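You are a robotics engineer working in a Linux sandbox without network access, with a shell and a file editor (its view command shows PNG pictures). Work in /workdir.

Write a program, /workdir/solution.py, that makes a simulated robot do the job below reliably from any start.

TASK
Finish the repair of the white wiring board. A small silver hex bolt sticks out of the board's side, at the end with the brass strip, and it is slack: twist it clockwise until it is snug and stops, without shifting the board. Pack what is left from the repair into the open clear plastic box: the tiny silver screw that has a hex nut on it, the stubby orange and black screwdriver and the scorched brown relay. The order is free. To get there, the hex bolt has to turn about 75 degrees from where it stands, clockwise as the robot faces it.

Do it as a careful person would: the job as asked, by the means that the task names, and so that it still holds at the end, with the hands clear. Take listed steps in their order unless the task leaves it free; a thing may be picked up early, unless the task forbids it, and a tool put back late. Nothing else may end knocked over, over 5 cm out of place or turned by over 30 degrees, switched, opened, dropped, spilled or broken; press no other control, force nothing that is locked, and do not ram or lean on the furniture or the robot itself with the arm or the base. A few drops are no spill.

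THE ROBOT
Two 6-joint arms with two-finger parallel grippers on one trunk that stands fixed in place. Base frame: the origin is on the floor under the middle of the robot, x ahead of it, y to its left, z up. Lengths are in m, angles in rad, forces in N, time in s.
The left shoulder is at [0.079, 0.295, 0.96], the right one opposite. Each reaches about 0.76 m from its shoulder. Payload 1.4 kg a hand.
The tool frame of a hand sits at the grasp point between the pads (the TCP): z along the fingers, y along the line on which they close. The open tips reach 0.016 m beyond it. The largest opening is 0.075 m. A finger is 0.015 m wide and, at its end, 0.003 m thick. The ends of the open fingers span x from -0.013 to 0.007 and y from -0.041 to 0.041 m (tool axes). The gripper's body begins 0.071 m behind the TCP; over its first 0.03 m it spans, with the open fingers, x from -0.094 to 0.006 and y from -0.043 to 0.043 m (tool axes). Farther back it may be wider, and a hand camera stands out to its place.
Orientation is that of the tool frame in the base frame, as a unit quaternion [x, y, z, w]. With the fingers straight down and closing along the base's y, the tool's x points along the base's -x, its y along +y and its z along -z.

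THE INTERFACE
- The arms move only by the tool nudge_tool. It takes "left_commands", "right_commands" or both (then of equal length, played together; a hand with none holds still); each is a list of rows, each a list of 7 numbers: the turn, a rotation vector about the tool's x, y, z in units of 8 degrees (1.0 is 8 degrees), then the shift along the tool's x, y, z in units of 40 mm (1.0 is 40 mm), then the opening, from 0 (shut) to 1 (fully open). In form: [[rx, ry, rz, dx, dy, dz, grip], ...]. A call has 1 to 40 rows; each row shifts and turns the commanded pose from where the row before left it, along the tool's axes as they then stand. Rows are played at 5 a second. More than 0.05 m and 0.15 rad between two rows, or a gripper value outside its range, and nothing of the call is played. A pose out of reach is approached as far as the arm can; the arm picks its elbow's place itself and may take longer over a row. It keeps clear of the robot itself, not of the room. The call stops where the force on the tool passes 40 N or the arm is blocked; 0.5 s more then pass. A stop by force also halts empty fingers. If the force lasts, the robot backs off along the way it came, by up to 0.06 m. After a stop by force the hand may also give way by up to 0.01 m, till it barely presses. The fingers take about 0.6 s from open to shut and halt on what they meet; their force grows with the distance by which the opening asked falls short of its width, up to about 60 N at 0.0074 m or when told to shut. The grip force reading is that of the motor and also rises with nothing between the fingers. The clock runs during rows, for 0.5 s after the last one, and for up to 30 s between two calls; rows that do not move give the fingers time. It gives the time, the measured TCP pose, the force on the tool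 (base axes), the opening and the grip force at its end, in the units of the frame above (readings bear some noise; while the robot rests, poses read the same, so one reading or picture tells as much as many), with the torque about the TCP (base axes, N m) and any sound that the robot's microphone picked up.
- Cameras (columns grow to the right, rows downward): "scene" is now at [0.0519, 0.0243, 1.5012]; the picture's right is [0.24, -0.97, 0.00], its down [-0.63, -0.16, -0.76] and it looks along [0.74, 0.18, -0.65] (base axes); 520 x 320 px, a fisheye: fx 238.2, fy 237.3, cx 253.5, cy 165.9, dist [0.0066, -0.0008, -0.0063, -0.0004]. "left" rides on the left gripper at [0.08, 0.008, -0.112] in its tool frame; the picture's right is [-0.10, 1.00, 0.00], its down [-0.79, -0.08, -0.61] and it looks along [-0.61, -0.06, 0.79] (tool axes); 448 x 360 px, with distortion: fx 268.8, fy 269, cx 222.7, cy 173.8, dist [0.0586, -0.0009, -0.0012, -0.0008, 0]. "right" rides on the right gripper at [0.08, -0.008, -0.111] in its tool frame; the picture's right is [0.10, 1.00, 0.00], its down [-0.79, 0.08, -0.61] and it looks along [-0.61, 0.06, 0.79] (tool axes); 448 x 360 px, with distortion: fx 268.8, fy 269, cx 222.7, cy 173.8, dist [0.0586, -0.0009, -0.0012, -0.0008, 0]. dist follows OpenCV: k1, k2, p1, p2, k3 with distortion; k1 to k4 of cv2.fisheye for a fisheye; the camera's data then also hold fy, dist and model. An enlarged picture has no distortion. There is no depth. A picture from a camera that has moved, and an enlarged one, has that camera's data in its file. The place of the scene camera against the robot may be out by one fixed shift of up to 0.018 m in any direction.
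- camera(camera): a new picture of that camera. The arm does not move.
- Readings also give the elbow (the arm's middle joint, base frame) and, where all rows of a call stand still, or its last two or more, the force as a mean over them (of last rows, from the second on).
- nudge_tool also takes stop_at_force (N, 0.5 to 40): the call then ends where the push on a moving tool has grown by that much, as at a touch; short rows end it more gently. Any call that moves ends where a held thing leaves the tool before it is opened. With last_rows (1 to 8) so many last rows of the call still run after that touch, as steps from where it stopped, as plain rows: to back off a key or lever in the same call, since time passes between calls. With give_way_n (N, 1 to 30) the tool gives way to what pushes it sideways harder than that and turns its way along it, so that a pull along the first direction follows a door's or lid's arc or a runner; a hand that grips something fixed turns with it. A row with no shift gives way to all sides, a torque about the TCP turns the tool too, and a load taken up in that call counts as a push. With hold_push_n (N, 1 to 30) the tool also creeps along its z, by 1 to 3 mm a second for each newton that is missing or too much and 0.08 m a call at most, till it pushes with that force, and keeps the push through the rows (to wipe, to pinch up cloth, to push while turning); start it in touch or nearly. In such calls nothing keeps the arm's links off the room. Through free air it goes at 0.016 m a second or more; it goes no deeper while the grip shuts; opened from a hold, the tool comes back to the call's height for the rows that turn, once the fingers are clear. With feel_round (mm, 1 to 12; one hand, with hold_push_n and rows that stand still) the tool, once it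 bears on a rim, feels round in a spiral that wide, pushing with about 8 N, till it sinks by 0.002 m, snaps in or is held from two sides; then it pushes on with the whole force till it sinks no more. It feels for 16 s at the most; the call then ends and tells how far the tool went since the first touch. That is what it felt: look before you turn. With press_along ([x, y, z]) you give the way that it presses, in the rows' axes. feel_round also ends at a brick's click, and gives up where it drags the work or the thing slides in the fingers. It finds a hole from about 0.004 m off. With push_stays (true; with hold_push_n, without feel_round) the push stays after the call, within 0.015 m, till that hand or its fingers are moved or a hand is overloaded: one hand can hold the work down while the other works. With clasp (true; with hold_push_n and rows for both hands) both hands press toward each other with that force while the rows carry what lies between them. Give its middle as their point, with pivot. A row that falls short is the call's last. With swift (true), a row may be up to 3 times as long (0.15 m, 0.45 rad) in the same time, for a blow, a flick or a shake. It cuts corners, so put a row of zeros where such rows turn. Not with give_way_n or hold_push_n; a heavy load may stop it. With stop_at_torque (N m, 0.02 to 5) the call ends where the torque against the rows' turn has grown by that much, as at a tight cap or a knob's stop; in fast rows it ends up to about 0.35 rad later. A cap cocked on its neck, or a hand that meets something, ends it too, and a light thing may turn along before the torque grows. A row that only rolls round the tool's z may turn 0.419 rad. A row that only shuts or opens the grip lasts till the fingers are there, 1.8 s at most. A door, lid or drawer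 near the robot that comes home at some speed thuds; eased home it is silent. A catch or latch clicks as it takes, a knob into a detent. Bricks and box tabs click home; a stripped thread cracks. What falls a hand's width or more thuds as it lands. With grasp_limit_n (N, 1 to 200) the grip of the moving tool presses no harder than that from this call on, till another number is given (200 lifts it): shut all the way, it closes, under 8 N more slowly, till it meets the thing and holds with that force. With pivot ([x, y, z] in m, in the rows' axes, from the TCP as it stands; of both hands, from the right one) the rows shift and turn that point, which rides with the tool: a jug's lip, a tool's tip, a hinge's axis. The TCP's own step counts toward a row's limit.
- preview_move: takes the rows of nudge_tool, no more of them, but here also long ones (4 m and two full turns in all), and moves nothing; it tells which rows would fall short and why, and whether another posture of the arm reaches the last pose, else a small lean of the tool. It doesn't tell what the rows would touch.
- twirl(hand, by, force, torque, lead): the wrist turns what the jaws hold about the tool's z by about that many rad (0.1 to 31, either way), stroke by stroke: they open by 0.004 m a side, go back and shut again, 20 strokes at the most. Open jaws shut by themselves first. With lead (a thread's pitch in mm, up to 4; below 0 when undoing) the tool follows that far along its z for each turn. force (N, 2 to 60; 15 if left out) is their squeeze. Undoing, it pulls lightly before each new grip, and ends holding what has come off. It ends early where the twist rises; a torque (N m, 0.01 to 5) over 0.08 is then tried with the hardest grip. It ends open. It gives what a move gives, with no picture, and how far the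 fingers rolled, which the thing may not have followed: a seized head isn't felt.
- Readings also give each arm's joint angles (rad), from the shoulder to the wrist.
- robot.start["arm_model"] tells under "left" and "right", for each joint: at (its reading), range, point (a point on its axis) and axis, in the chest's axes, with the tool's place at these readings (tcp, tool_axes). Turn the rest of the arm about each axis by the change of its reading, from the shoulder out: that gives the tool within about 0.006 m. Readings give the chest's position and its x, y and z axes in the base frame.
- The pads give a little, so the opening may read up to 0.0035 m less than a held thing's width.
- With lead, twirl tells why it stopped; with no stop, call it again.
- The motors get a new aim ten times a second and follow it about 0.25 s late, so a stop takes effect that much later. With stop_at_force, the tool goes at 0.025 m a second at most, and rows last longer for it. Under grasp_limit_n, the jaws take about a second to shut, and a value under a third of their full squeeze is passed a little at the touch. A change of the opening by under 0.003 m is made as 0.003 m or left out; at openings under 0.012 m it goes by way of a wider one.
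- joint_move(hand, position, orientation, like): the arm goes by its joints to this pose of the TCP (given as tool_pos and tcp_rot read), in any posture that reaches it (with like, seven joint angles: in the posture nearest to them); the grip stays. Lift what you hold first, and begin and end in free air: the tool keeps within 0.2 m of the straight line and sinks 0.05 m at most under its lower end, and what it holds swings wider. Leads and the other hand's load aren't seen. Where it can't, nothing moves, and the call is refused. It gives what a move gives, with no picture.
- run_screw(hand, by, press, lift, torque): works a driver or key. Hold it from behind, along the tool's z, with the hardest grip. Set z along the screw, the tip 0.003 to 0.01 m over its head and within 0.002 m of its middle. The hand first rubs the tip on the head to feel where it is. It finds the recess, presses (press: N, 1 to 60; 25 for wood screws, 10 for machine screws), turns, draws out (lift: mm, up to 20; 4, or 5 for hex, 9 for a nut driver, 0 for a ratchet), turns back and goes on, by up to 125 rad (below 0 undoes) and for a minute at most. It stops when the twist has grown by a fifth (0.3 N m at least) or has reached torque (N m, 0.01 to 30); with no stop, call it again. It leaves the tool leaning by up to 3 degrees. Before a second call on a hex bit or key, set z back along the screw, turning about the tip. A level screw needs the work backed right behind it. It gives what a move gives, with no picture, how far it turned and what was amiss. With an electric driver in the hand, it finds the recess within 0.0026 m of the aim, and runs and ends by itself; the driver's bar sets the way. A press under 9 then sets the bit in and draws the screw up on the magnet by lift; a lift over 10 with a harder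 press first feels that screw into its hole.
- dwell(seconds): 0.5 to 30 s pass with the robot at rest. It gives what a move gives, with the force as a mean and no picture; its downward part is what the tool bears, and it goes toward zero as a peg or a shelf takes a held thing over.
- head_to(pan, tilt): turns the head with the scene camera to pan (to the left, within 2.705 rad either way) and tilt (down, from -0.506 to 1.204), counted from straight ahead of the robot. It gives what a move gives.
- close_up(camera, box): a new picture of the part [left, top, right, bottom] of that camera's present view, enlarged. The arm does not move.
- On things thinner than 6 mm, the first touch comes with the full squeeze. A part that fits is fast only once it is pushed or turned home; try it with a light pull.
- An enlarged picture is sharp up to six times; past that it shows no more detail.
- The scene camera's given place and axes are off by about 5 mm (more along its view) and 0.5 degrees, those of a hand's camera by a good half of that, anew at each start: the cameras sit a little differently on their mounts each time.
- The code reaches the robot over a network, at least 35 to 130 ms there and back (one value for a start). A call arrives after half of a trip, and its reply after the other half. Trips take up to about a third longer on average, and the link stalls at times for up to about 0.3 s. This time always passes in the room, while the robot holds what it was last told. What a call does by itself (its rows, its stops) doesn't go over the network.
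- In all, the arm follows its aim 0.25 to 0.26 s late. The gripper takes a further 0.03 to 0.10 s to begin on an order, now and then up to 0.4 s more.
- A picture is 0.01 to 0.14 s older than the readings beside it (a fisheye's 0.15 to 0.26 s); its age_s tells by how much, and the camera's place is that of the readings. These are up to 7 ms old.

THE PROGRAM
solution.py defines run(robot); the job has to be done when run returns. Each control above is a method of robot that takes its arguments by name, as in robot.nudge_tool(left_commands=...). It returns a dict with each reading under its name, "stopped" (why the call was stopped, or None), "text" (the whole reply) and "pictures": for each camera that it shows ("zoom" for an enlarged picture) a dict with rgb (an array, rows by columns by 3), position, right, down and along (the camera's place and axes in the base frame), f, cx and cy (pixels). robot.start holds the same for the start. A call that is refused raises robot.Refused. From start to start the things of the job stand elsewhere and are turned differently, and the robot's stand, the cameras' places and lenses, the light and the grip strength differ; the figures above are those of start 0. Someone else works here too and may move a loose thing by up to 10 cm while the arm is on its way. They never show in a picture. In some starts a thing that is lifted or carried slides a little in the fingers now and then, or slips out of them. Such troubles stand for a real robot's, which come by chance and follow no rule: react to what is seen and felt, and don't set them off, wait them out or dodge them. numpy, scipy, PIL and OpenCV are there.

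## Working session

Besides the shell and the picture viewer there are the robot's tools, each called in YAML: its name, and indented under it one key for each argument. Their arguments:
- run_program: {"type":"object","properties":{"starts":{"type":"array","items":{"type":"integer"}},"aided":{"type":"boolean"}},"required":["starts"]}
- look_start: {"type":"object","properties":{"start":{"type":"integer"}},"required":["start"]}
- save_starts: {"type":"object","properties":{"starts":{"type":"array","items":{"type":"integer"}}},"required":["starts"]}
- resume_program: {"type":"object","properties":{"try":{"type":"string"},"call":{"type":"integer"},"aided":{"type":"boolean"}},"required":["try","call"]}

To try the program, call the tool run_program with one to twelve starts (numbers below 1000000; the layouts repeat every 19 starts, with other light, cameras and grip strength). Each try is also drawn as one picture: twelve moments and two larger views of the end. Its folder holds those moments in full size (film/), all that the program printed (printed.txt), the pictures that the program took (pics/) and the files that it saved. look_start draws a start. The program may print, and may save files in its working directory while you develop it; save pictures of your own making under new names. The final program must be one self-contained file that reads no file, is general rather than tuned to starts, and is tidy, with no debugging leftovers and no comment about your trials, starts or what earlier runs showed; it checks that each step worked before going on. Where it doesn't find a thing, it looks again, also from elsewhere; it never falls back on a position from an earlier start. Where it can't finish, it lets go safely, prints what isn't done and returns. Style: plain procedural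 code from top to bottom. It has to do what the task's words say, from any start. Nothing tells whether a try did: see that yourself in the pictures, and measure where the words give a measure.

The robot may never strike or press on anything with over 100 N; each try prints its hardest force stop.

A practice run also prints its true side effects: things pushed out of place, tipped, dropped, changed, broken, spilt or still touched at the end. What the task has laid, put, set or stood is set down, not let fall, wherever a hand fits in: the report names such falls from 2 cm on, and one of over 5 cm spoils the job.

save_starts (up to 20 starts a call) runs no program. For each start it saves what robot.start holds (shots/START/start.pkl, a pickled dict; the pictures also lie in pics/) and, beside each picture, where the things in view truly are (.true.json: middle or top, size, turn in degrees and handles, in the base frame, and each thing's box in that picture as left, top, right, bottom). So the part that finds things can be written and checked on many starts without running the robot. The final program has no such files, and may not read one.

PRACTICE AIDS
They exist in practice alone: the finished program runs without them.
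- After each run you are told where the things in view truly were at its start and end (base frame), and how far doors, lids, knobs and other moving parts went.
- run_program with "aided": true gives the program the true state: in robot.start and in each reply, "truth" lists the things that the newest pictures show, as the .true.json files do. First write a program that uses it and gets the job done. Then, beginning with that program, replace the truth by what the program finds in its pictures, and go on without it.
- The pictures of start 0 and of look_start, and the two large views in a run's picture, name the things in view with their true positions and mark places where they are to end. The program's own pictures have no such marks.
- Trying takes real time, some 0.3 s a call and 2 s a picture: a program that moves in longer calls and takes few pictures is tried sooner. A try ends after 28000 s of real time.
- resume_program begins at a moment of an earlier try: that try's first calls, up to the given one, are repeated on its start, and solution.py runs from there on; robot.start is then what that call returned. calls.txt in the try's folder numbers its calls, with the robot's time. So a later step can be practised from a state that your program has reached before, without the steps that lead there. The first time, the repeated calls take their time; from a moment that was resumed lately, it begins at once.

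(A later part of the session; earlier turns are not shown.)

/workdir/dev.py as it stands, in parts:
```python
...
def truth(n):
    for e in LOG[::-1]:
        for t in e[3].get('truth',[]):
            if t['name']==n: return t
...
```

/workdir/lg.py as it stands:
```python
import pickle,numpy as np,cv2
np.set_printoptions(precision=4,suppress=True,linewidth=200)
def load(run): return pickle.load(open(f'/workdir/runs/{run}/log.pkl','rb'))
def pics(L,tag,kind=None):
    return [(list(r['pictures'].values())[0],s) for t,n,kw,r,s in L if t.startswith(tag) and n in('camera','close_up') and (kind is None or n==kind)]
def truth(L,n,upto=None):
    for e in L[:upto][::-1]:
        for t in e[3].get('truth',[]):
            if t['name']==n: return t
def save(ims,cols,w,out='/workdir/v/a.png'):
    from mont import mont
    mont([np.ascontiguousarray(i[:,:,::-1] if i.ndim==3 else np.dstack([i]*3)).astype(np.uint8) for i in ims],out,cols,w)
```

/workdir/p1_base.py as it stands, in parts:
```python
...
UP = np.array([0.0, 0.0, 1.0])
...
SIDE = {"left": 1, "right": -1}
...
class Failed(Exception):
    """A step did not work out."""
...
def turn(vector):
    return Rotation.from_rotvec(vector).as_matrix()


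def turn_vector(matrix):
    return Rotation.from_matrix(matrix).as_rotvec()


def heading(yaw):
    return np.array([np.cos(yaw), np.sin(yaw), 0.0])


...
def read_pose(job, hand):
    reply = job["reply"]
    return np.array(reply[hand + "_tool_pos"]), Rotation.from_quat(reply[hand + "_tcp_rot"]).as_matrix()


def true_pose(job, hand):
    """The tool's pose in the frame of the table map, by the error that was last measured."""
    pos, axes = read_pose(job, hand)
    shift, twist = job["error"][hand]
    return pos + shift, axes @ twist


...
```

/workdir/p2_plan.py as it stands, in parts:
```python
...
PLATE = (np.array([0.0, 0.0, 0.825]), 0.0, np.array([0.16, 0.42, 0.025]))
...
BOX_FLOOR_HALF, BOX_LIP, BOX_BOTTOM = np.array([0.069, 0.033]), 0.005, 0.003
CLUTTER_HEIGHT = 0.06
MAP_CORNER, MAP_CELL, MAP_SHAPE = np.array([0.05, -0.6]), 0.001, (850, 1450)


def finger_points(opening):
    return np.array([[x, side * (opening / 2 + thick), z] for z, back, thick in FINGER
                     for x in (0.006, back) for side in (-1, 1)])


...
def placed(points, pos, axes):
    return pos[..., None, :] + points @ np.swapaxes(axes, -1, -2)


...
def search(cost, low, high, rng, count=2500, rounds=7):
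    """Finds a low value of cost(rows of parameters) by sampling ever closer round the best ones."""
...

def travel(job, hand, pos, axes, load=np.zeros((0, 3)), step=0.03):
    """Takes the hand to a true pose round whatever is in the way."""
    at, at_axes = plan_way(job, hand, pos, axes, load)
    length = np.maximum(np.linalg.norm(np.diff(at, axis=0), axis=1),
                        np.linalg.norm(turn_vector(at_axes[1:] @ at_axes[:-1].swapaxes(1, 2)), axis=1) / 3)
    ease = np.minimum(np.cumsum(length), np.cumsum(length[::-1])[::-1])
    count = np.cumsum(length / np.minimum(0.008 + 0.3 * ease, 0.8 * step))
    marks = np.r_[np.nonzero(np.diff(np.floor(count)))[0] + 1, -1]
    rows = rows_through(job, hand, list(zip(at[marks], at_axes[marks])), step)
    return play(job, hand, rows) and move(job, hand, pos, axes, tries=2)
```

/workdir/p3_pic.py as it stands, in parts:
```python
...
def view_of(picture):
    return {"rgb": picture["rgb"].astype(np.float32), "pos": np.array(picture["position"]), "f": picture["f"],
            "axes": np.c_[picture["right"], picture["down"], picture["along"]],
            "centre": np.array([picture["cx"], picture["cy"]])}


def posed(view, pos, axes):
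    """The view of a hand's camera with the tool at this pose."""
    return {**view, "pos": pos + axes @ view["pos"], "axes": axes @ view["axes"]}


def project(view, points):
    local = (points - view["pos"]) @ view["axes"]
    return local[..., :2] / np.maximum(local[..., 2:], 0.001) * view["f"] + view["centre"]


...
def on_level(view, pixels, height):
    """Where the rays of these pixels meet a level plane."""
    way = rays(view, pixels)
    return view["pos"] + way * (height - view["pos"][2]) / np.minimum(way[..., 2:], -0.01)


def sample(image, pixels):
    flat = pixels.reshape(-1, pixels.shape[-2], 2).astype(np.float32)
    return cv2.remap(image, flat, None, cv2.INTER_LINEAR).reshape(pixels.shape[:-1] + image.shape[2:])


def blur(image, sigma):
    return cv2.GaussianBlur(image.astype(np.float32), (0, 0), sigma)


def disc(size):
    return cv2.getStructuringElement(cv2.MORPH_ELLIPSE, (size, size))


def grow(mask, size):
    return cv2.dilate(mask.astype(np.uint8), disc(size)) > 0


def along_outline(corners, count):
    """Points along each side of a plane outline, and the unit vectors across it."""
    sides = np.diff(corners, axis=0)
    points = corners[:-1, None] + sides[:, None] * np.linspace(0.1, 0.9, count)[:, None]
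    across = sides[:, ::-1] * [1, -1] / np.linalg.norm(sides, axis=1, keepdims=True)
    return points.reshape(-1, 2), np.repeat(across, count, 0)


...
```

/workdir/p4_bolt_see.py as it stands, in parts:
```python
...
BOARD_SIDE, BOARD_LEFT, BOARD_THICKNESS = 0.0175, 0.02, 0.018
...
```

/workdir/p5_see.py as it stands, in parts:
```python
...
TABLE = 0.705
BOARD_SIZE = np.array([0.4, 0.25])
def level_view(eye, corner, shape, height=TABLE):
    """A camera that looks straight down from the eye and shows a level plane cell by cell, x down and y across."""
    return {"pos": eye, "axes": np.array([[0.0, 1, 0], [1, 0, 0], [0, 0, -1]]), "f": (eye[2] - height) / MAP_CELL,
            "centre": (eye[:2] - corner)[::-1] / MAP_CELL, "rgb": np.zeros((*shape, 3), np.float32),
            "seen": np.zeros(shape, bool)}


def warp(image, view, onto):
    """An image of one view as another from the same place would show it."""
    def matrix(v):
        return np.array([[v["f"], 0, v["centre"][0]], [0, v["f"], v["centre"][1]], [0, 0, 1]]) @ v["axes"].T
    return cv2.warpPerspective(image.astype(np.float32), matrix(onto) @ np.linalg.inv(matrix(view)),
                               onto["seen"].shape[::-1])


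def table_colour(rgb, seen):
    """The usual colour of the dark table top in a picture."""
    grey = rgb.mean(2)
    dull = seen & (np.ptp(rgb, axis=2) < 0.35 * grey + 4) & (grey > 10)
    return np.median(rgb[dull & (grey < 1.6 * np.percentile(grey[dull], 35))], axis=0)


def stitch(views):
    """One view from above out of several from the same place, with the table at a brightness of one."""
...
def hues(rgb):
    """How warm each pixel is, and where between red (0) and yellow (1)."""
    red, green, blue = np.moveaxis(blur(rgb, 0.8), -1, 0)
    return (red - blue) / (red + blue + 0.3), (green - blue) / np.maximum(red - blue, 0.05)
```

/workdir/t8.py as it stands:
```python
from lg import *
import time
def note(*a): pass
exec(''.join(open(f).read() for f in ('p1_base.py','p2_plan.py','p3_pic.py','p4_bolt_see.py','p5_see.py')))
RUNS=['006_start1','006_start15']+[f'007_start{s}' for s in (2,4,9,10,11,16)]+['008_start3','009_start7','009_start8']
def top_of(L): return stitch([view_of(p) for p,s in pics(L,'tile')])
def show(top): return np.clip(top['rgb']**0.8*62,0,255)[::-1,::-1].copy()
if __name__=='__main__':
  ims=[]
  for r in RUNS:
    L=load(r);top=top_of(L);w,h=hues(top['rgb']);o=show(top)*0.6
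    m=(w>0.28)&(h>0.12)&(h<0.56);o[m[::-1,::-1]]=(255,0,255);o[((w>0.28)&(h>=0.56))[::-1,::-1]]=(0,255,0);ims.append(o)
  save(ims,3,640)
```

View /workdir/v/a.png

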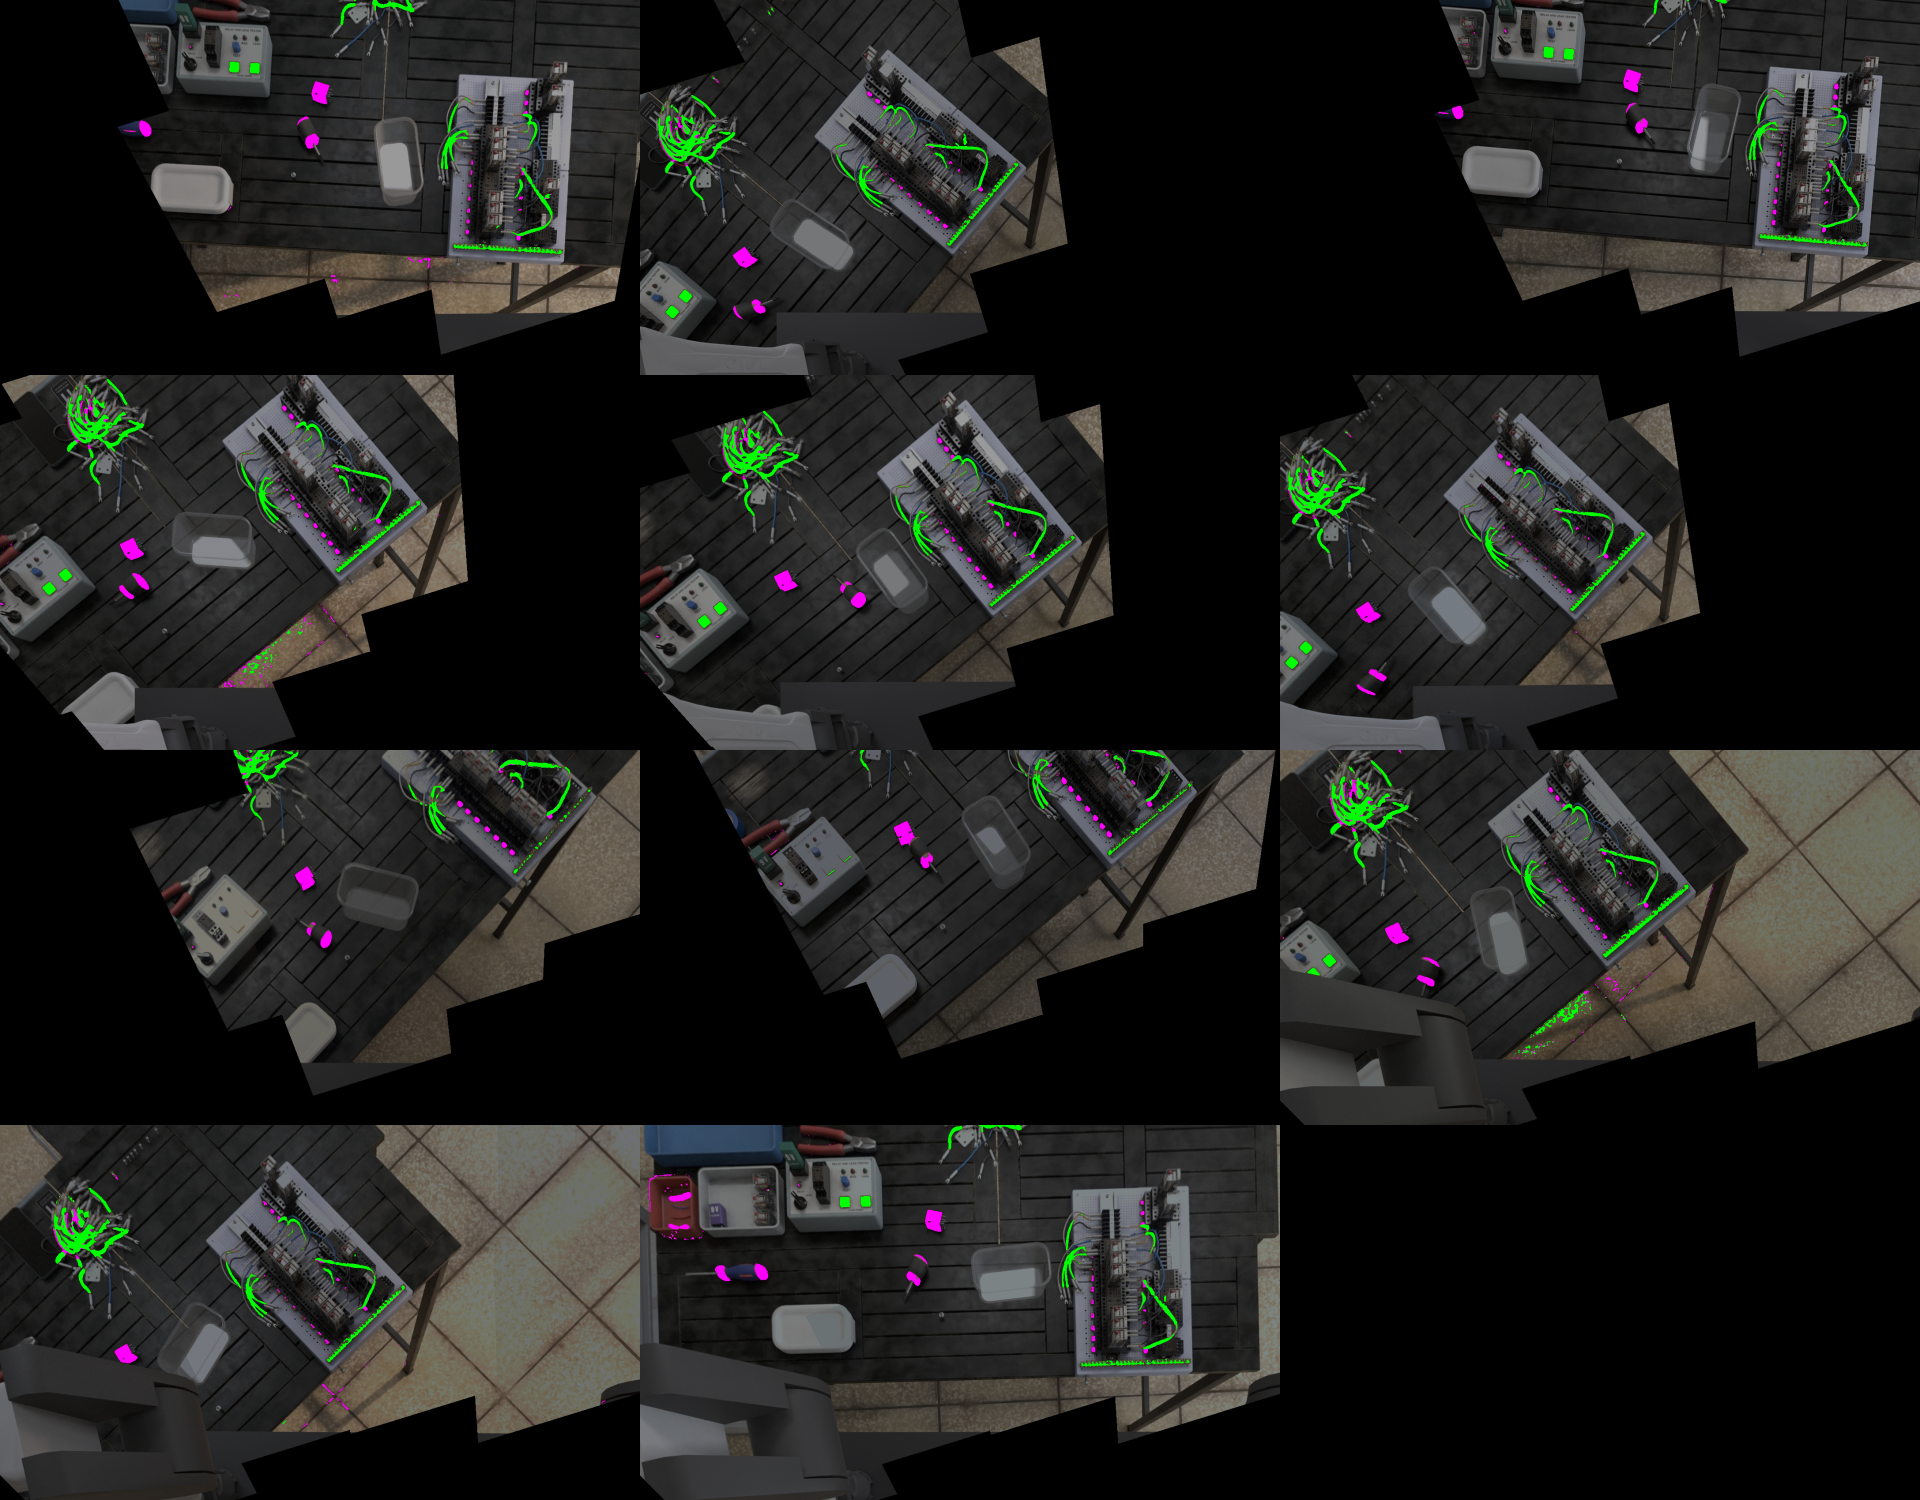

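```bash
cd /workdir; python -c "
from lg import *
ims=[]
for s in (2,4,9,11,16):
    L=load(f'007_start{s}')
    P=pics(L,'hover')
    ims+=[np.clip((p['rgb'][:270]/255.)**0.8*270,0,255) for p,st in P]+[np.zeros((270,448,3))]*(4-len(P))
save(ims,4,448)"
```

```text
(no output)
```

View /workdir/v/a.png

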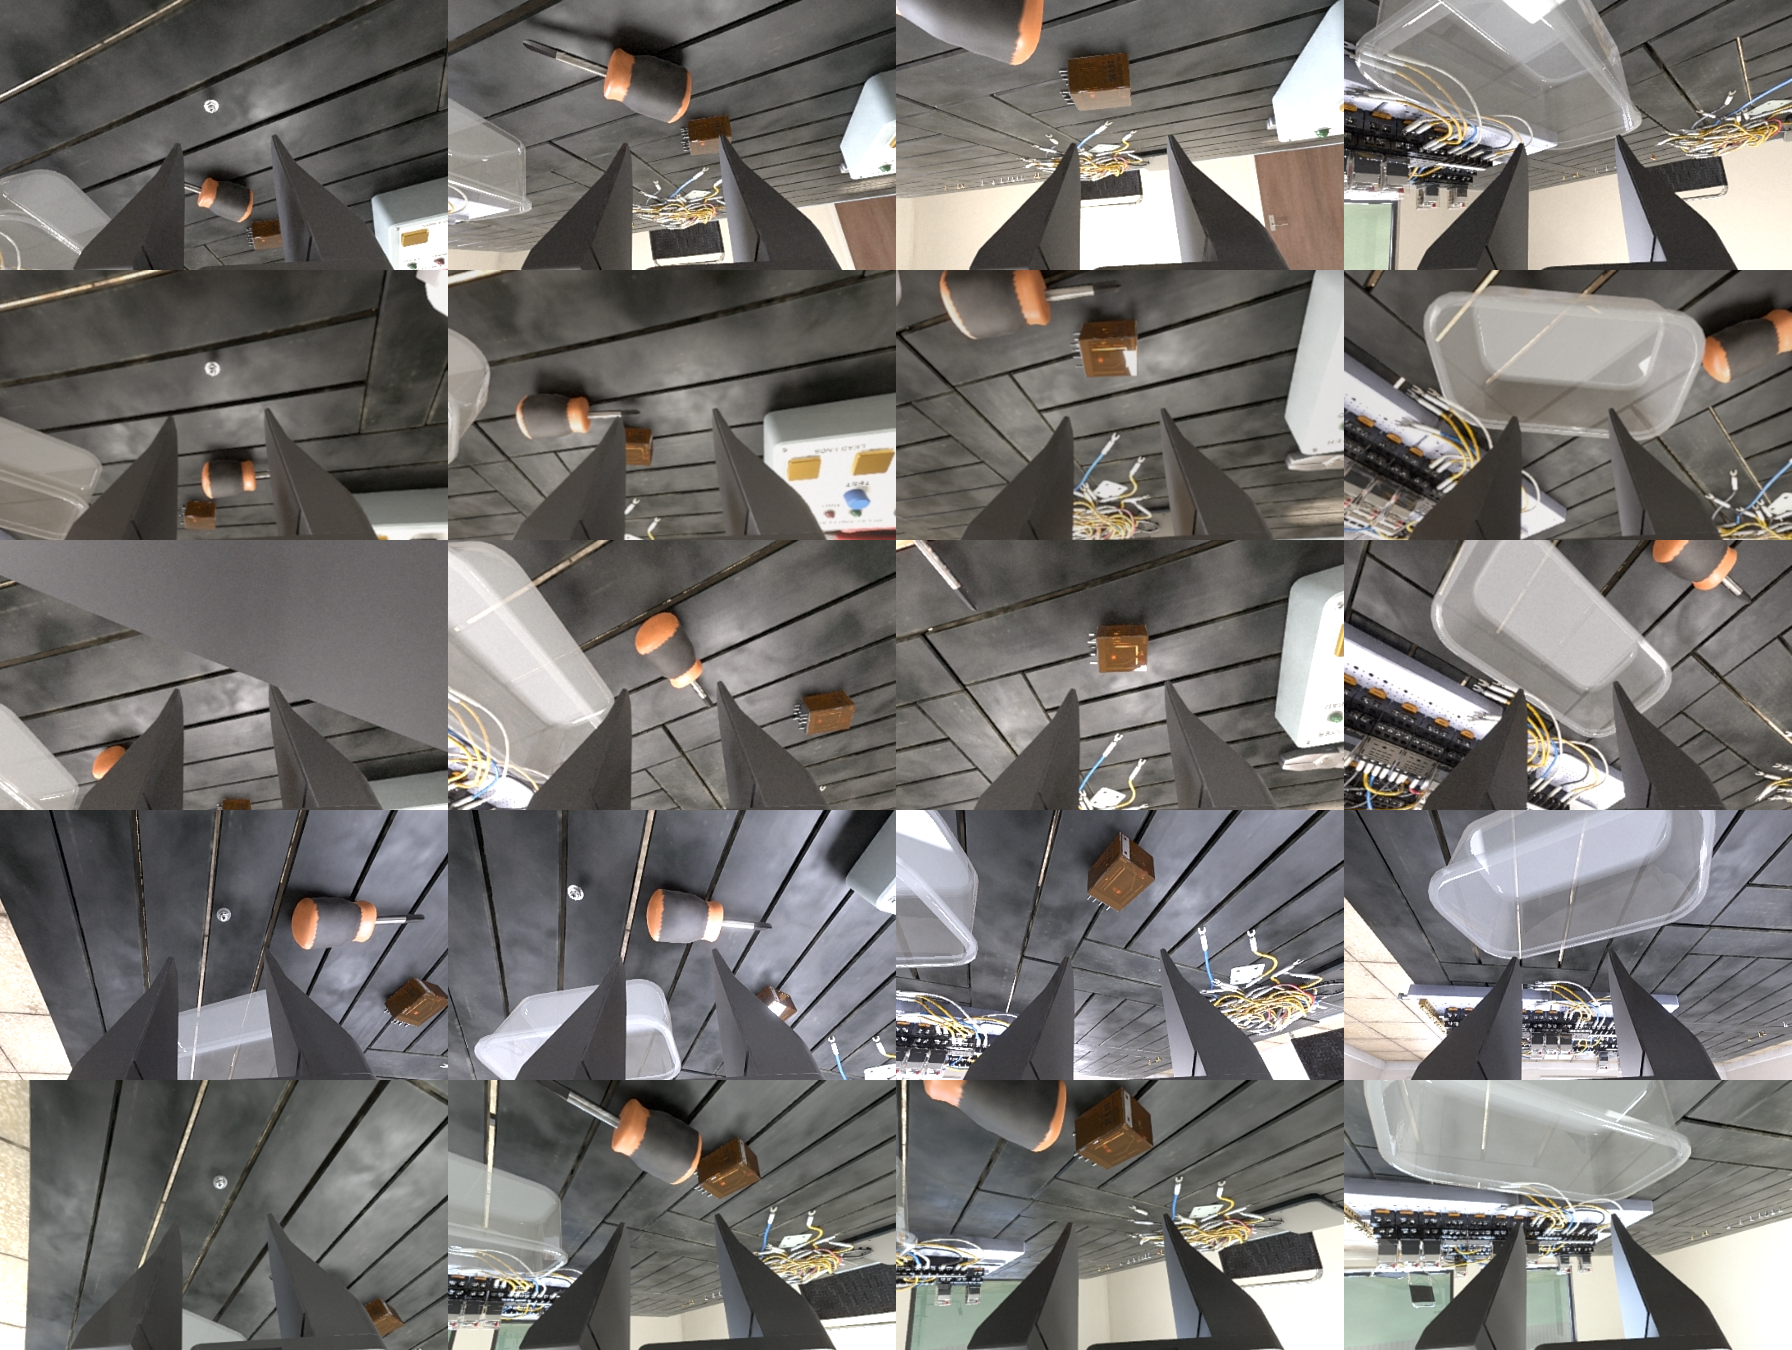

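```bash
cd /workdir; sed -i 's/np.array(\[0.05, -0.6\]), 0.001, (850, 1450)/np.array([0.05, -0.65]), 0.001, (1050, 1500)/' p2_plan.py; cat >> p5_see.py <<'E'


def laid(points, places):
    """Points of a thing for rows of places (x, y, yaw) on the table."""
    return placed(points, np.insert(places[:, :2], 2, TABLE, 1), turn(places[:, 2:3] * UP))


def find_board(top, rng):
    """The board's place (bolt x, y, yaw), its size against the true one, and how well it fits."""
    near, left = BOARD_SIDE, BOARD_LEFT
    far, right = near + BOARD_SIZE[0], left - BOARD_SIZE[1]
    flat, across = along_outline(np.array([[near, left], [near, right], [far, right], [far, left], [near, left]]), 14)
    edge, outward = np.insert(flat, 2, BOARD_THICKNESS, 1), np.insert(across, 2, 0.0, 1)
    brass = np.linspace([0.04, 0.0, 0.03], [0.04, -0.21, 0.03], 10)
    rail = np.linspace([0.09, -0.045, 0.04], [0.26, -0.045, 0.04], 8)
    light = np.log(top["rgb"][..., 2] + 0.3)
    warmth, hue = hues(top["rgb"])
    white, dark = blur((light > 1.0) & (warmth < 0.03), 5), blur(top["seen"] & (light < 0.7), 5)
    yellow = blur((warmth > 0.15) & (hue > 0.5) & (blur(light > 1.0, 12) * blur(warmth < 0.03, 12) > 0.1), 5)

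    def rough(places):
        parts = ((white, edge - 0.009 * outward), (dark, (edge + 0.018 * outward)[14:]), (yellow, brass), (dark, rail))
        return -sum(sample(image, project(top, laid(points, places))).mean(1) for image, points in parts)

    def fine(rows):
        inner, outer = (laid(edge + gap * outward, rows[:, :3]) for gap in (-0.001, 0.001))
        inner, outer = (sample(image, project(top, top["pos"] + (ring - top["pos"]) * [1, 1, 0] * rows[:, 3, None, None]
                                              + (ring - top["pos"]) * UP)) for ring in (inner, outer))
        return -np.tanh((inner - outer)[..., 2] / 0.5).mean(1)

    place, value = min((search(rough, [0.2, -0.5, yaw - 0.4], [0.8, 0.4, yaw + 0.4], rng, 9000)
                        for yaw in np.linspace(-1.2, 1.2, 5)), key=lambda found: found[1])
    return place, -value
E
cat > t9.py <<'E'
from t8 import *
rng=np.random.default_rng(0);ims=[]
for r in RUNS:
    L=load(r);top=top_of(L);b=truth(L,'hex bolt',26);u=-np.array(b['axis']);yaw=np.arctan2(u[1],u[0]);H=np.array(b['centre'])-0.007*heading(yaw)
    t=time.time();pl,v=find_board(top,rng);print(r,((pl[:2]-H[:2])*1000).round(),np.degrees(pl[2]-yaw).round(1),round(v,2),round(time.time()-t,1))
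    if r in RUNS[0:1]+RUNS[3:4]+RUNS[7:8]:
        g=np.dstack([*np.meshgrid(np.arange(-0.03,0.46,0.0005),np.arange(0.05,-0.27,-0.0005)),np.full((640,980),0.018)]);X=laid(g.reshape(-1,3),np.array([[*H[:2],yaw]]))[0].reshape(g.shape)
        ims.append(np.clip(sample(top['rgb'],project(top,X))**0.8*55,0,255))
    for n in ('spare screw with nut',):
        t=truth(L,n)
        if t: c=np.int32(project(top,np.array(t['centre'])));ims2=globals().setdefault('ims2',[]);ims2.append(np.clip(top['rgb'][c[1]-40:c[1]+40,c[0]-40:c[0]+40]**0.8*62,0,255))
save(ims,2,800,'v/b.png');save(ims2,6,260,'v/c.png')
cv2.imwrite('v/a.png',np.vstack([cv2.imread('v/b.png')[:,:1560],cv2.imread('v/c.png')]))
E
python t9.py
```

```text
006_start1 [-11. -10.] 0.7 3.41 0.6
006_start15 [-9.  2.] -0.2 3.23 0.6
007_start2 [-8. -8.] -0.5 3.42 0.6
007_start4 [-5. -5.] 0.2 3.33 0.6
007_start9 [  7. -11.] 0.0 3.3 0.6
007_start10 [-6. 13.] 0.2 3.27 0.6
007_start11 [  8. -18.] 0.1 2.83 0.6
007_start16 [-12.  -5.] 0.4 3.21 0.6
008_start3 [  3. -10.] -1.0 2.92 0.6
009_start7 [  2. -18.] -0.6 3.2 0.6
009_start8 [  5. -10.] -0.3 3.33 0.6
```

View /workdir/v/a.png

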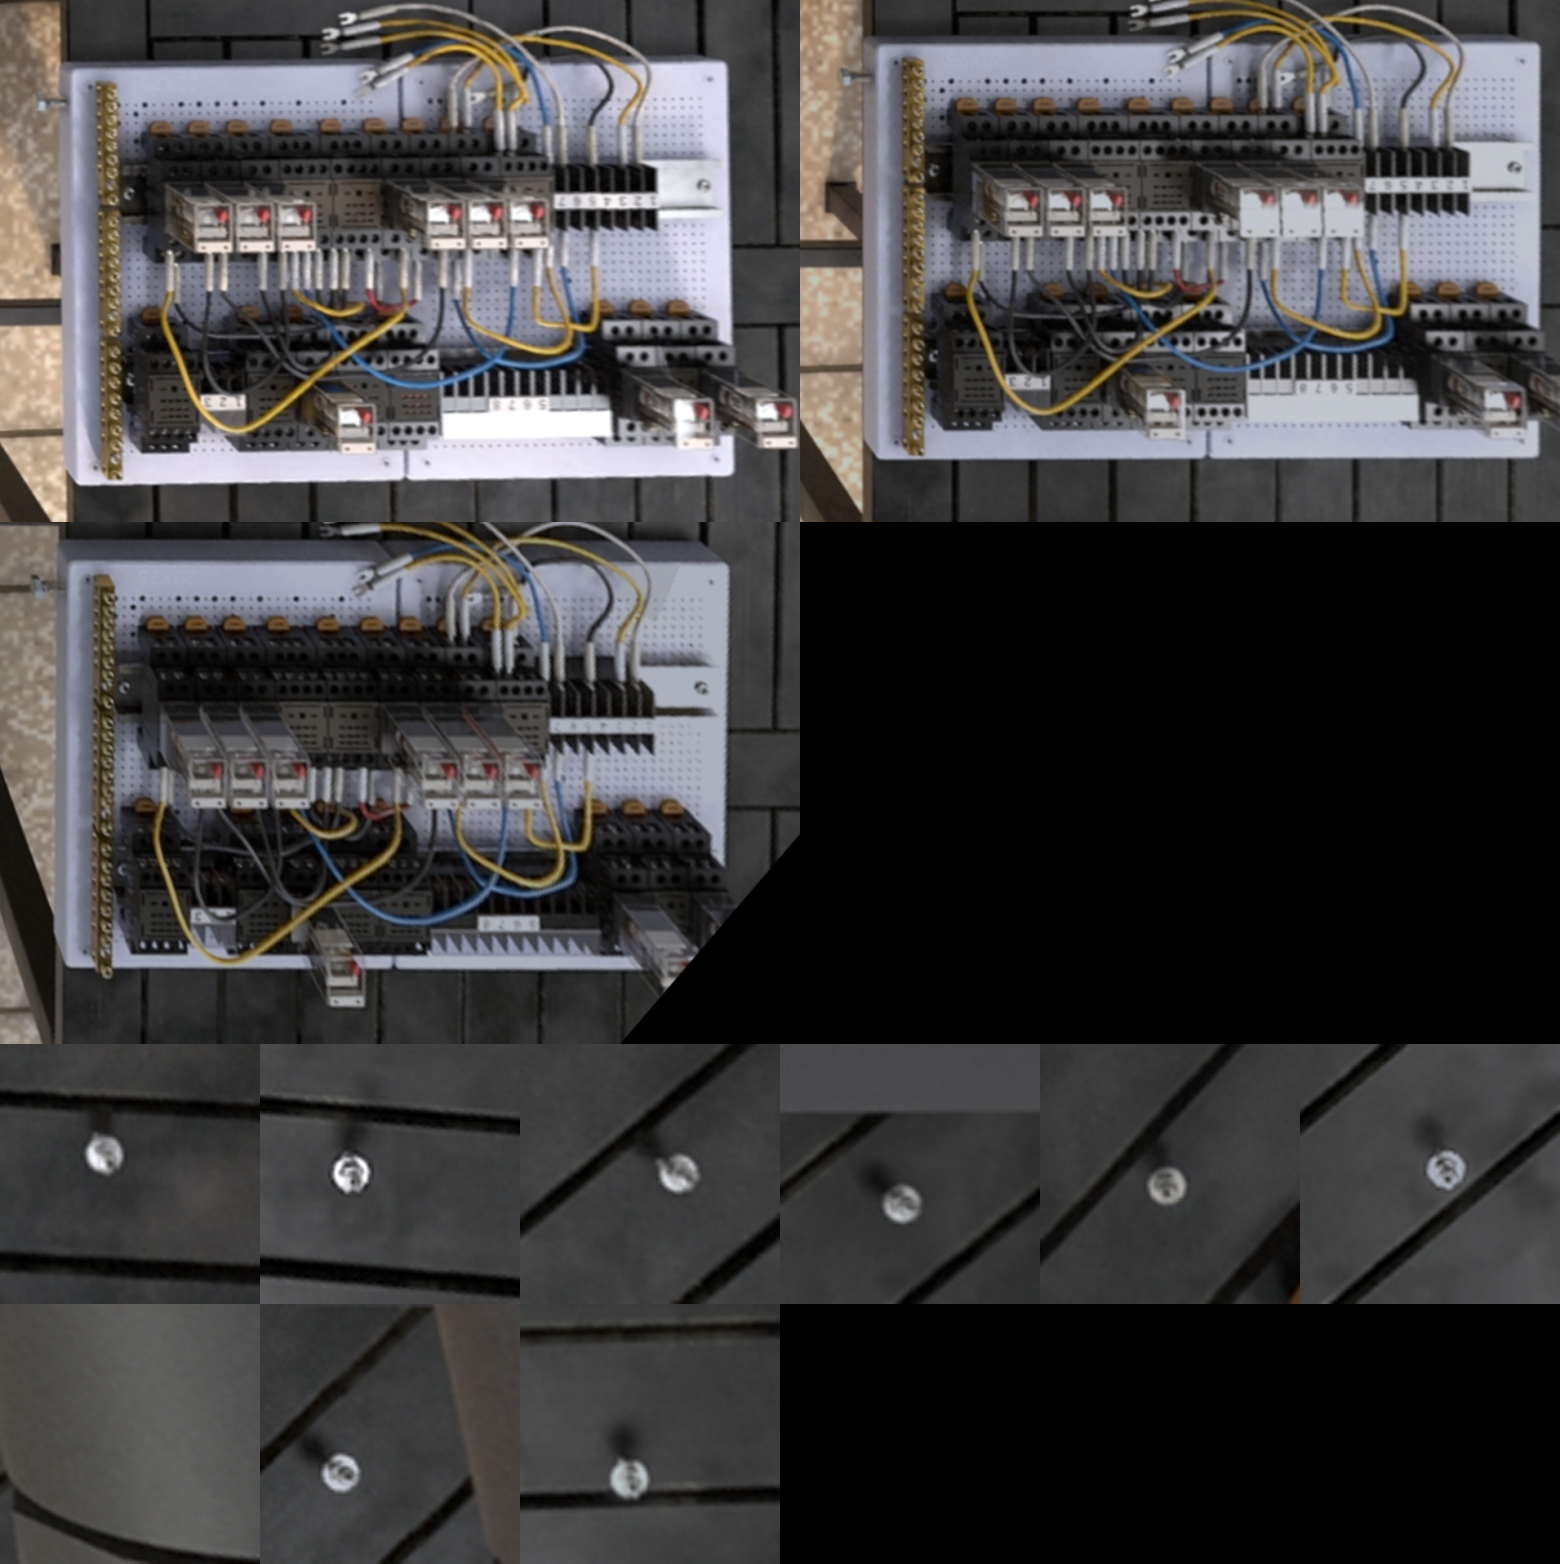

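```bash
cd /workdir; python - <<'E'
s=open('p5_see.py').read()
a=s.index('def find_board')
s=s[:a]+'''def find_board(top, rng):
    """The board's place (its bolt's x and y, its yaw), and how far off the camera's height is by its size."""
    near, left = BOARD_SIDE, BOARD_LEFT
    far, right = near + BOARD_SIZE[0], left - BOARD_SIZE[1]
    flat, across = along_outline(np.array([[near, left], [near, right], [far, right], [far, left], [near, left]]), 25)
    edge, outward = np.insert(flat, 2, BOARD_THICKNESS, 1), np.insert(across, 2, 0.0, 1)
    brass = np.linspace([0.04, 0.0, 0.03], [0.04, -0.21, 0.03], 10)
    rail = np.linspace([0.09, -0.045, 0.04], [0.26, -0.045, 0.04], 8)
    light = np.log(top["rgb"] + 0.3)
    warmth, hue = hues(top["rgb"])
    pale = (light[..., 2] > 1.0) & (warmth < 0.03)
    yellow = (warmth > 0.15) & (hue > 0.5) & grow(pale, 21)
    parts = [(blur(pale, 5), (edge - 0.009 * outward)[::2]), (blur(yellow, 5), brass),
             (blur(top["seen"] & (light[..., 2] < 0.7), 5), np.r_[(edge + 0.018 * outward)[25::3], rail])]

    def rough(places):
        return -sum(sample(image, project(top, laid(points, places))).mean(1) for image, points in parts)

    place, value = min((search(rough, [0.2, -0.5, yaw - 0.4], [0.8, 0.4, yaw + 0.4], rng, 9000)
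                        for yaw in np.linspace(-1.2, 1.2, 5)), key=lambda found: found[1])
    note('board', -value)
    if value > -1.6:
        raise Failed("the wiring board is not in the picture")
    facing = ((top["pos"] - laid(edge, place[None])[0]) * (outward @ turn(place[2] * UP).T)).sum(1) > 0
    edge[facing, 2] = 0.0
    image = blur(light[..., 2] + 1.5 * (light[..., 2] - light[..., 0]), 1.0)

    def fine(rows):
        inner, outer = (sample(image, project(top, laid(edge + gap * outward, rows) - rows[:, 3:, None] * UP))
                        for gap in (-0.001, 0.001))
        return -np.tanh(inner - outer).mean(1)

    span = np.array([0.012, 0.012, 0.03, 0.035])
    best = search(fine, np.append(place, 0) - span, np.append(place, 0) + span, rng, 9000, 10)[0]
    return best[:3], best[3]


def standing_out(top):
    """Where something other than the bare table shows, and where the gaps between its slats do."""
    light = np.log(blur(top["rgb"].mean(2), 0.7) + 0.15)
    ground = cv2.medianBlur(np.clip(60 * light + 120, 0, 255).astype(np.uint8), 15) / 60 - 2
    tint = np.ptp(cv2.medianBlur(top["rgb"], 5), axis=2) / np.exp(light)
    things = cv2.morphologyEx(((light > 0.95) | ((tint > 0.45) & (light > -0.3))).astype(np.uint8), cv2.MORPH_OPEN,
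                              disc(7)) > 0
    return things, (np.abs(light - ground) > 0.3) & ~grow(things | ~top["seen"], 13)


# ---------------------------------------------------------------- where a hand truly is

def hidden(job, hand, view, load):
    """The part of a hand camera's picture that shows the gripper, what it holds, or the robot's plate."""
    pos, axes = true_pose(job, hand)
    fingers = finger_points(job["reply"][hand + "_grip_width"] + 0.0)
    inner = fingers * [1, 0, 1] + np.sign(fingers) * [0, 1, 0] * job["reply"][hand + "_grip_width"] / 2
    solids = [np.r_[fingers, inner][np.r_[fingers, inner][:, 1] * side > 0] for side in (-1, 1)]
    solids += [np.array([[x, y, z] for x in (-0.1, 0.006) for y in (-0.075, 0.075) for z in (-0.058, -0.12)]), load]
    mask = np.zeros(view["rgb"].shape[:2], np.uint8)
    for solid in filter(len, solids):
        cv2.fillConvexPoly(mask, cv2.convexHull(project(view, placed(solid, pos, axes)).astype(np.int32)), 1)
    return grow(mask, 9)


def from_above(job, hand, view, load=NO_LOAD, height=TABLE):
    """A hand camera's picture turned to look straight down, without the parts that don't show the table."""
    reach = min(2.6 * (view["pos"][2] - height), 0.42)
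    top = level_view(view["pos"], view["pos"][:2] - reach, (int(2 * reach / MAP_CELL),) * 2, height)
    cells = on_level(top, np.moveaxis(np.indices(top["seen"].shape)[::-1], 0, -1), height) - view["pos"]
    top["seen"] = ((warp(~hidden(job, hand, view, load), view, top) > 0.999) & (cells @ view["axes"][:, 2] > 0.02)
                   & (np.linalg.norm(cells[..., :2], axis=-1) < reach))
    top["seen"] &= ~behind_plate(job, hand, view["pos"], cells + view["pos"])
    top["rgb"] = warp(view["rgb"], view, top)
    top["rgb"] /= table_colour(top["rgb"], top["seen"])
    return top


def behind_plate(job, hand, eye, points):
    """Whether the robot's plate lies between an eye and points below it."""
    centre, _, half = PLATE
    shift = job["error"][hand][0]
    covered = False
    for level in (centre[2] + half[2], centre[2] - half[2]):
        part = (eye[..., 2:] - level - shift[2]) / (eye - points)[..., 2:]
        crossing = (eye + part * (points - eye) - shift)[..., :2]
        covered = covered | ((np.abs(crossing) < half[:2] + 0.012).all(-1) & (part[..., 0] > 0))
    return covered


def locate(job, hand, view, load=NO_LOAD):
    """Sets the hand's error so that the table's gaps in its picture lie on those of the map; gives the view."""
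    top = from_above(job, hand, view, load)
    rows, columns = np.nonzero(standing_out(top)[1])
    if len(rows) < 300:
        return None
    pick = job["rng"].choice(len(rows), 500)
    spots = on_level(top, np.c_[columns[pick], rows[pick]], TABLE)
    hub = spots.mean(0)
    (pos, axes), (read, read_axes) = true_pose(job, hand), read_pose(job, hand)

    def moved(changes, point):
        return hub + changes[:, :3] + turn(changes[:, 3:]) @ (point - hub)

    def cost(changes, lines, count):
        eye, way = moved(changes, view["pos"])[:, None], (spots[:count] - view["pos"]) @ turn(-changes[:, 3:])
        cells = ((eye + way * (TABLE - eye[..., 2:]) / way[..., 2:])[..., :2] - MAP_CORNER) / MAP_CELL
        doubt = (((moved(changes, pos) - pos) / job["doubt"]) ** 2).sum(1)
        twist = turn_vector(turn(changes[:, 3:]) @ axes @ read_axes.T)
        return 0.01 * (doubt + (twist ** 2).sum(1) / 0.07 ** 2) - sample(lines, cells[..., ::-1]).mean(1)

    span = np.r_[2.5 * job["doubt"] + 0.005, 0.14, 0.14, 0.12]
    found = []
    for _ in range(3):
        best = search(lambda changes: cost(changes, job["lines"][0], 150), -span, span, job["rng"], 7000)[0]
        near = np.array([0.006, 0.006, 0.005, 0.03, 0.03, 0.02])
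        found.append(search(lambda changes: cost(changes, job["lines"][1], 500), best - near, best + near,
                            job["rng"], 1800, 12))
    best, value = min(found, key=lambda one: one[1])
    note('locate', np.array([-v for _, v in found]) * 100, (moved(best[None], pos)[0] - read) * 1000,
         np.degrees(turn_vector(turn(best[3:]) @ axes @ read_axes.T)))
    if value > -0.3:
        return None
    job["error"][hand] = moved(best[None], pos)[0] - read, read_axes.T @ turn(best[3:]) @ axes
    return {**view, "pos": moved(best[None], view["pos"])[0], "axes": turn(best[3:]) @ view["axes"]}
'''
open('p5_see.py','w').write(s)
s=open('p2_plan.py').read()
s=s.replace("CLUTTER_HEIGHT = 0.06\n","CLUTTER_HEIGHT = 0.06\nNO_LOAD = np.zeros((0, 3))\n").replace("load=np.zeros((0, 3))","load=NO_LOAD")
open('p2_plan.py','w').write(s)
E
cat > t9.py <<'E'
from t8 import *
import t8
M=pickle.load(open('mounts.pkl','rb'))
def undist(p):
    if 'dist' not in p: return p
    return {**p,'rgb':cv2.undistort(p['rgb'],np.array([[p['f'],0,p['cx']],[0,p['fy'],p['cy']],[0,0,1]]),np.array(p['dist']),None,np.array([[p['f'],0,p['cx']],[0,p['f'],p['cy']],[0,0,1]]))}
def mapjob(r):
    L=load(r);rng=np.random.default_rng(0);views=[view_of(p) for p,s in pics(L,'tile')];top=stitch(views)
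    pl,dz=find_board(top,rng);top=stitch([{**v,'pos':v['pos']+dz*UP} for v in views])
    things,lines=standing_out(top)
    job={'rng':rng,'lines':[blur(lines,4.5)*3.2,blur(lines,1.3)*1.25],'doubt':np.array([0.012,0.012,0.005]),'error':{h:(np.zeros(3),np.eye(3)) for h in SIDE},'board':(np.r_[pl[:2],0.714],pl[2]),'top':top,'dz':dz}
    return L,job,things,lines
def handview(r,L,job,p,s,h):
    job['reply']=s;st=L[0][3];P,A=read_pose({'reply':st},h);eye=posed(view_of(st['pictures'][h]),-A.T@P,A.T);eye['pos']=eye['pos']+M.get((r,h),0)
    eye=posed(eye,*true_pose(job,h));return {**view_of(undist(p)),'pos':eye['pos'],'axes':eye['axes']}
if __name__=='__main__':
  ims=[]
  t8.note=lambda *a: print(*[np.round(x,1) if isinstance(x,np.ndarray) else x for x in a])
  for r in RUNS[2:8]:
    L,job,things,lines=mapjob(r);b=truth(L,'hex bolt',26);u=-np.array(b['axis']);yaw=np.arctan2(u[1],u[0]);H=np.array(b['centre'])-0.007*heading(yaw)
    print(r,'board err',((job['board'][0]-H)*1000).round(1),np.degrees(job['board'][1]-yaw).round(2),'dz',round(job['dz']*1000,1))
    for p,s in pics(L,'hover'):
        t=time.time();v=handview(r,L,job,p,s,'left');v2=locate(job,'left',v)
        if v2 is not None: job['doubt']=np.full(3,0.005)
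        v=v2 or v;o=v['rgb'].copy();X=on_level(v,np.moveaxis(np.indices(o.shape[:2])[::-1],0,-1),TABLE);m=sample(lines.astype(np.float32),project(job['top'],X))>0.5
        o=(o/255)**0.7*255;o[m,0]=255;o[hidden(job,'left',v,NO_LOAD),2]=160;ims.append(o[:290])
  print(time.time()-t)
  save(ims,5,380)
E
python t9.py
```

```text
board 2.5207074
007_start2 board err [-4.1 -9.6  0. ] -0.15 dz -0.4
locate [91.9 91.9 91.8] [-5.2 -2.2 -5.8] [2.7 3.2 0.1]
locate [81.3 81.4 81.4] [ -7.4  -1.5 -13. ] [ 2.1  3.7 -0.3]
locate [76.  76.1 76.1] [-12.3  -0.5 -22.3] [ 1.2  3.1 -0.5]
locate [49.9 49.8 49.8] [ -4.    4.8 -15.9] [2.1 2.2 1.1]
board 2.4677026
007_start4 board err [7.2 2.7 0. ] 0.14 dz 1.6
locate [85.  85.1 84.9] [-7.1 16.2  3.6] [-0.1 -6.9 -0. ]
locate [68.7 68.8 68.7] [-7.7 19.2  5. ] [-0.9 -6.3  0. ]
locate [71.6 71.6 71.6] [-1.  21.1  6.2] [-1.4 -5.  -0.4]
locate [50.3 50.3 50.3] [ 1.4 12.6  4.4] [-3.9 -4.5 -0.3]
board 2.3837702
007_start9 board err [14.1 -7.4  0. ] 0.13 dz -6.2
locate [96.  95.9 95.9] [-3.1  7.   1.8] [ 1.8 -1.  -1. ]
locate [65.6 65.4 65.5] [-1.4  7.   4.4] [2.5 0.5 0.7]
locate [76.8 76.8 76.8] [ 2.8 -1.9  2.8] [ 1.3 -1.1 -1.2]
locate [44.6 44.6 44.6] [ 5.2 -4.1  0.3] [ 1.5 -1.9 -1.7]
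board 2.377284
007_start10 board err [ 0.3 12.9  0. ] 0.46 dz -3.9
locate [58.1 58.1 58.1] [-6.4 22.6 -1. ] [ 2.6 -2.3  6.3]
locate [76.6 76.6 76.6] [-5.1 22.2  0.9] [ 0.9 -3.1  5.8]
locate [51.3 51.3 51.3] [-0.9 16.9  1.5] [ 0.5 -3.2  6.1]
board 1.8618046
007_start11 board err [ -2.6 -10.5   0. ] 0.01 dz -23.2
locate [81.4 81.4 81.4] [-11.6  -4.5  -2.1] [-2.3 -2.3  3.5]
locate [79.5 79.5 79.5] [-12.6  -6.7  -1.6] [-1.8 -2.7  3.1]
locate [68.3 68.3 68.3] [-13.7  -5.3   1.2] [-2.1 -2.8  2.5]
locate [66.5 66.5 66.5] [-13.7  -6.7   0.7] [-1.5 -1.2  3.2]
board 2.2712579
007_start16 board err [-2.2  3.8  0. ] -0.18 dz 2.7
locate [94.1 94.1 94.1] [-2.3  9.2  3.3] [-0.9  0.9 -1.9]
locate [79.5 79.5 79.5] [-5.3 10.8  0.9] [-0.4  0.6 -3.3]
locate [79.1 79.1 79.1] [-4.7 11.7 -0.9] [ 0.   0.1 -3.9]
locate [75.5 75.7 75.3] [-2.4 12.  -1.6] [ 0.9  1.  -2.9]
0.671938419342041
```

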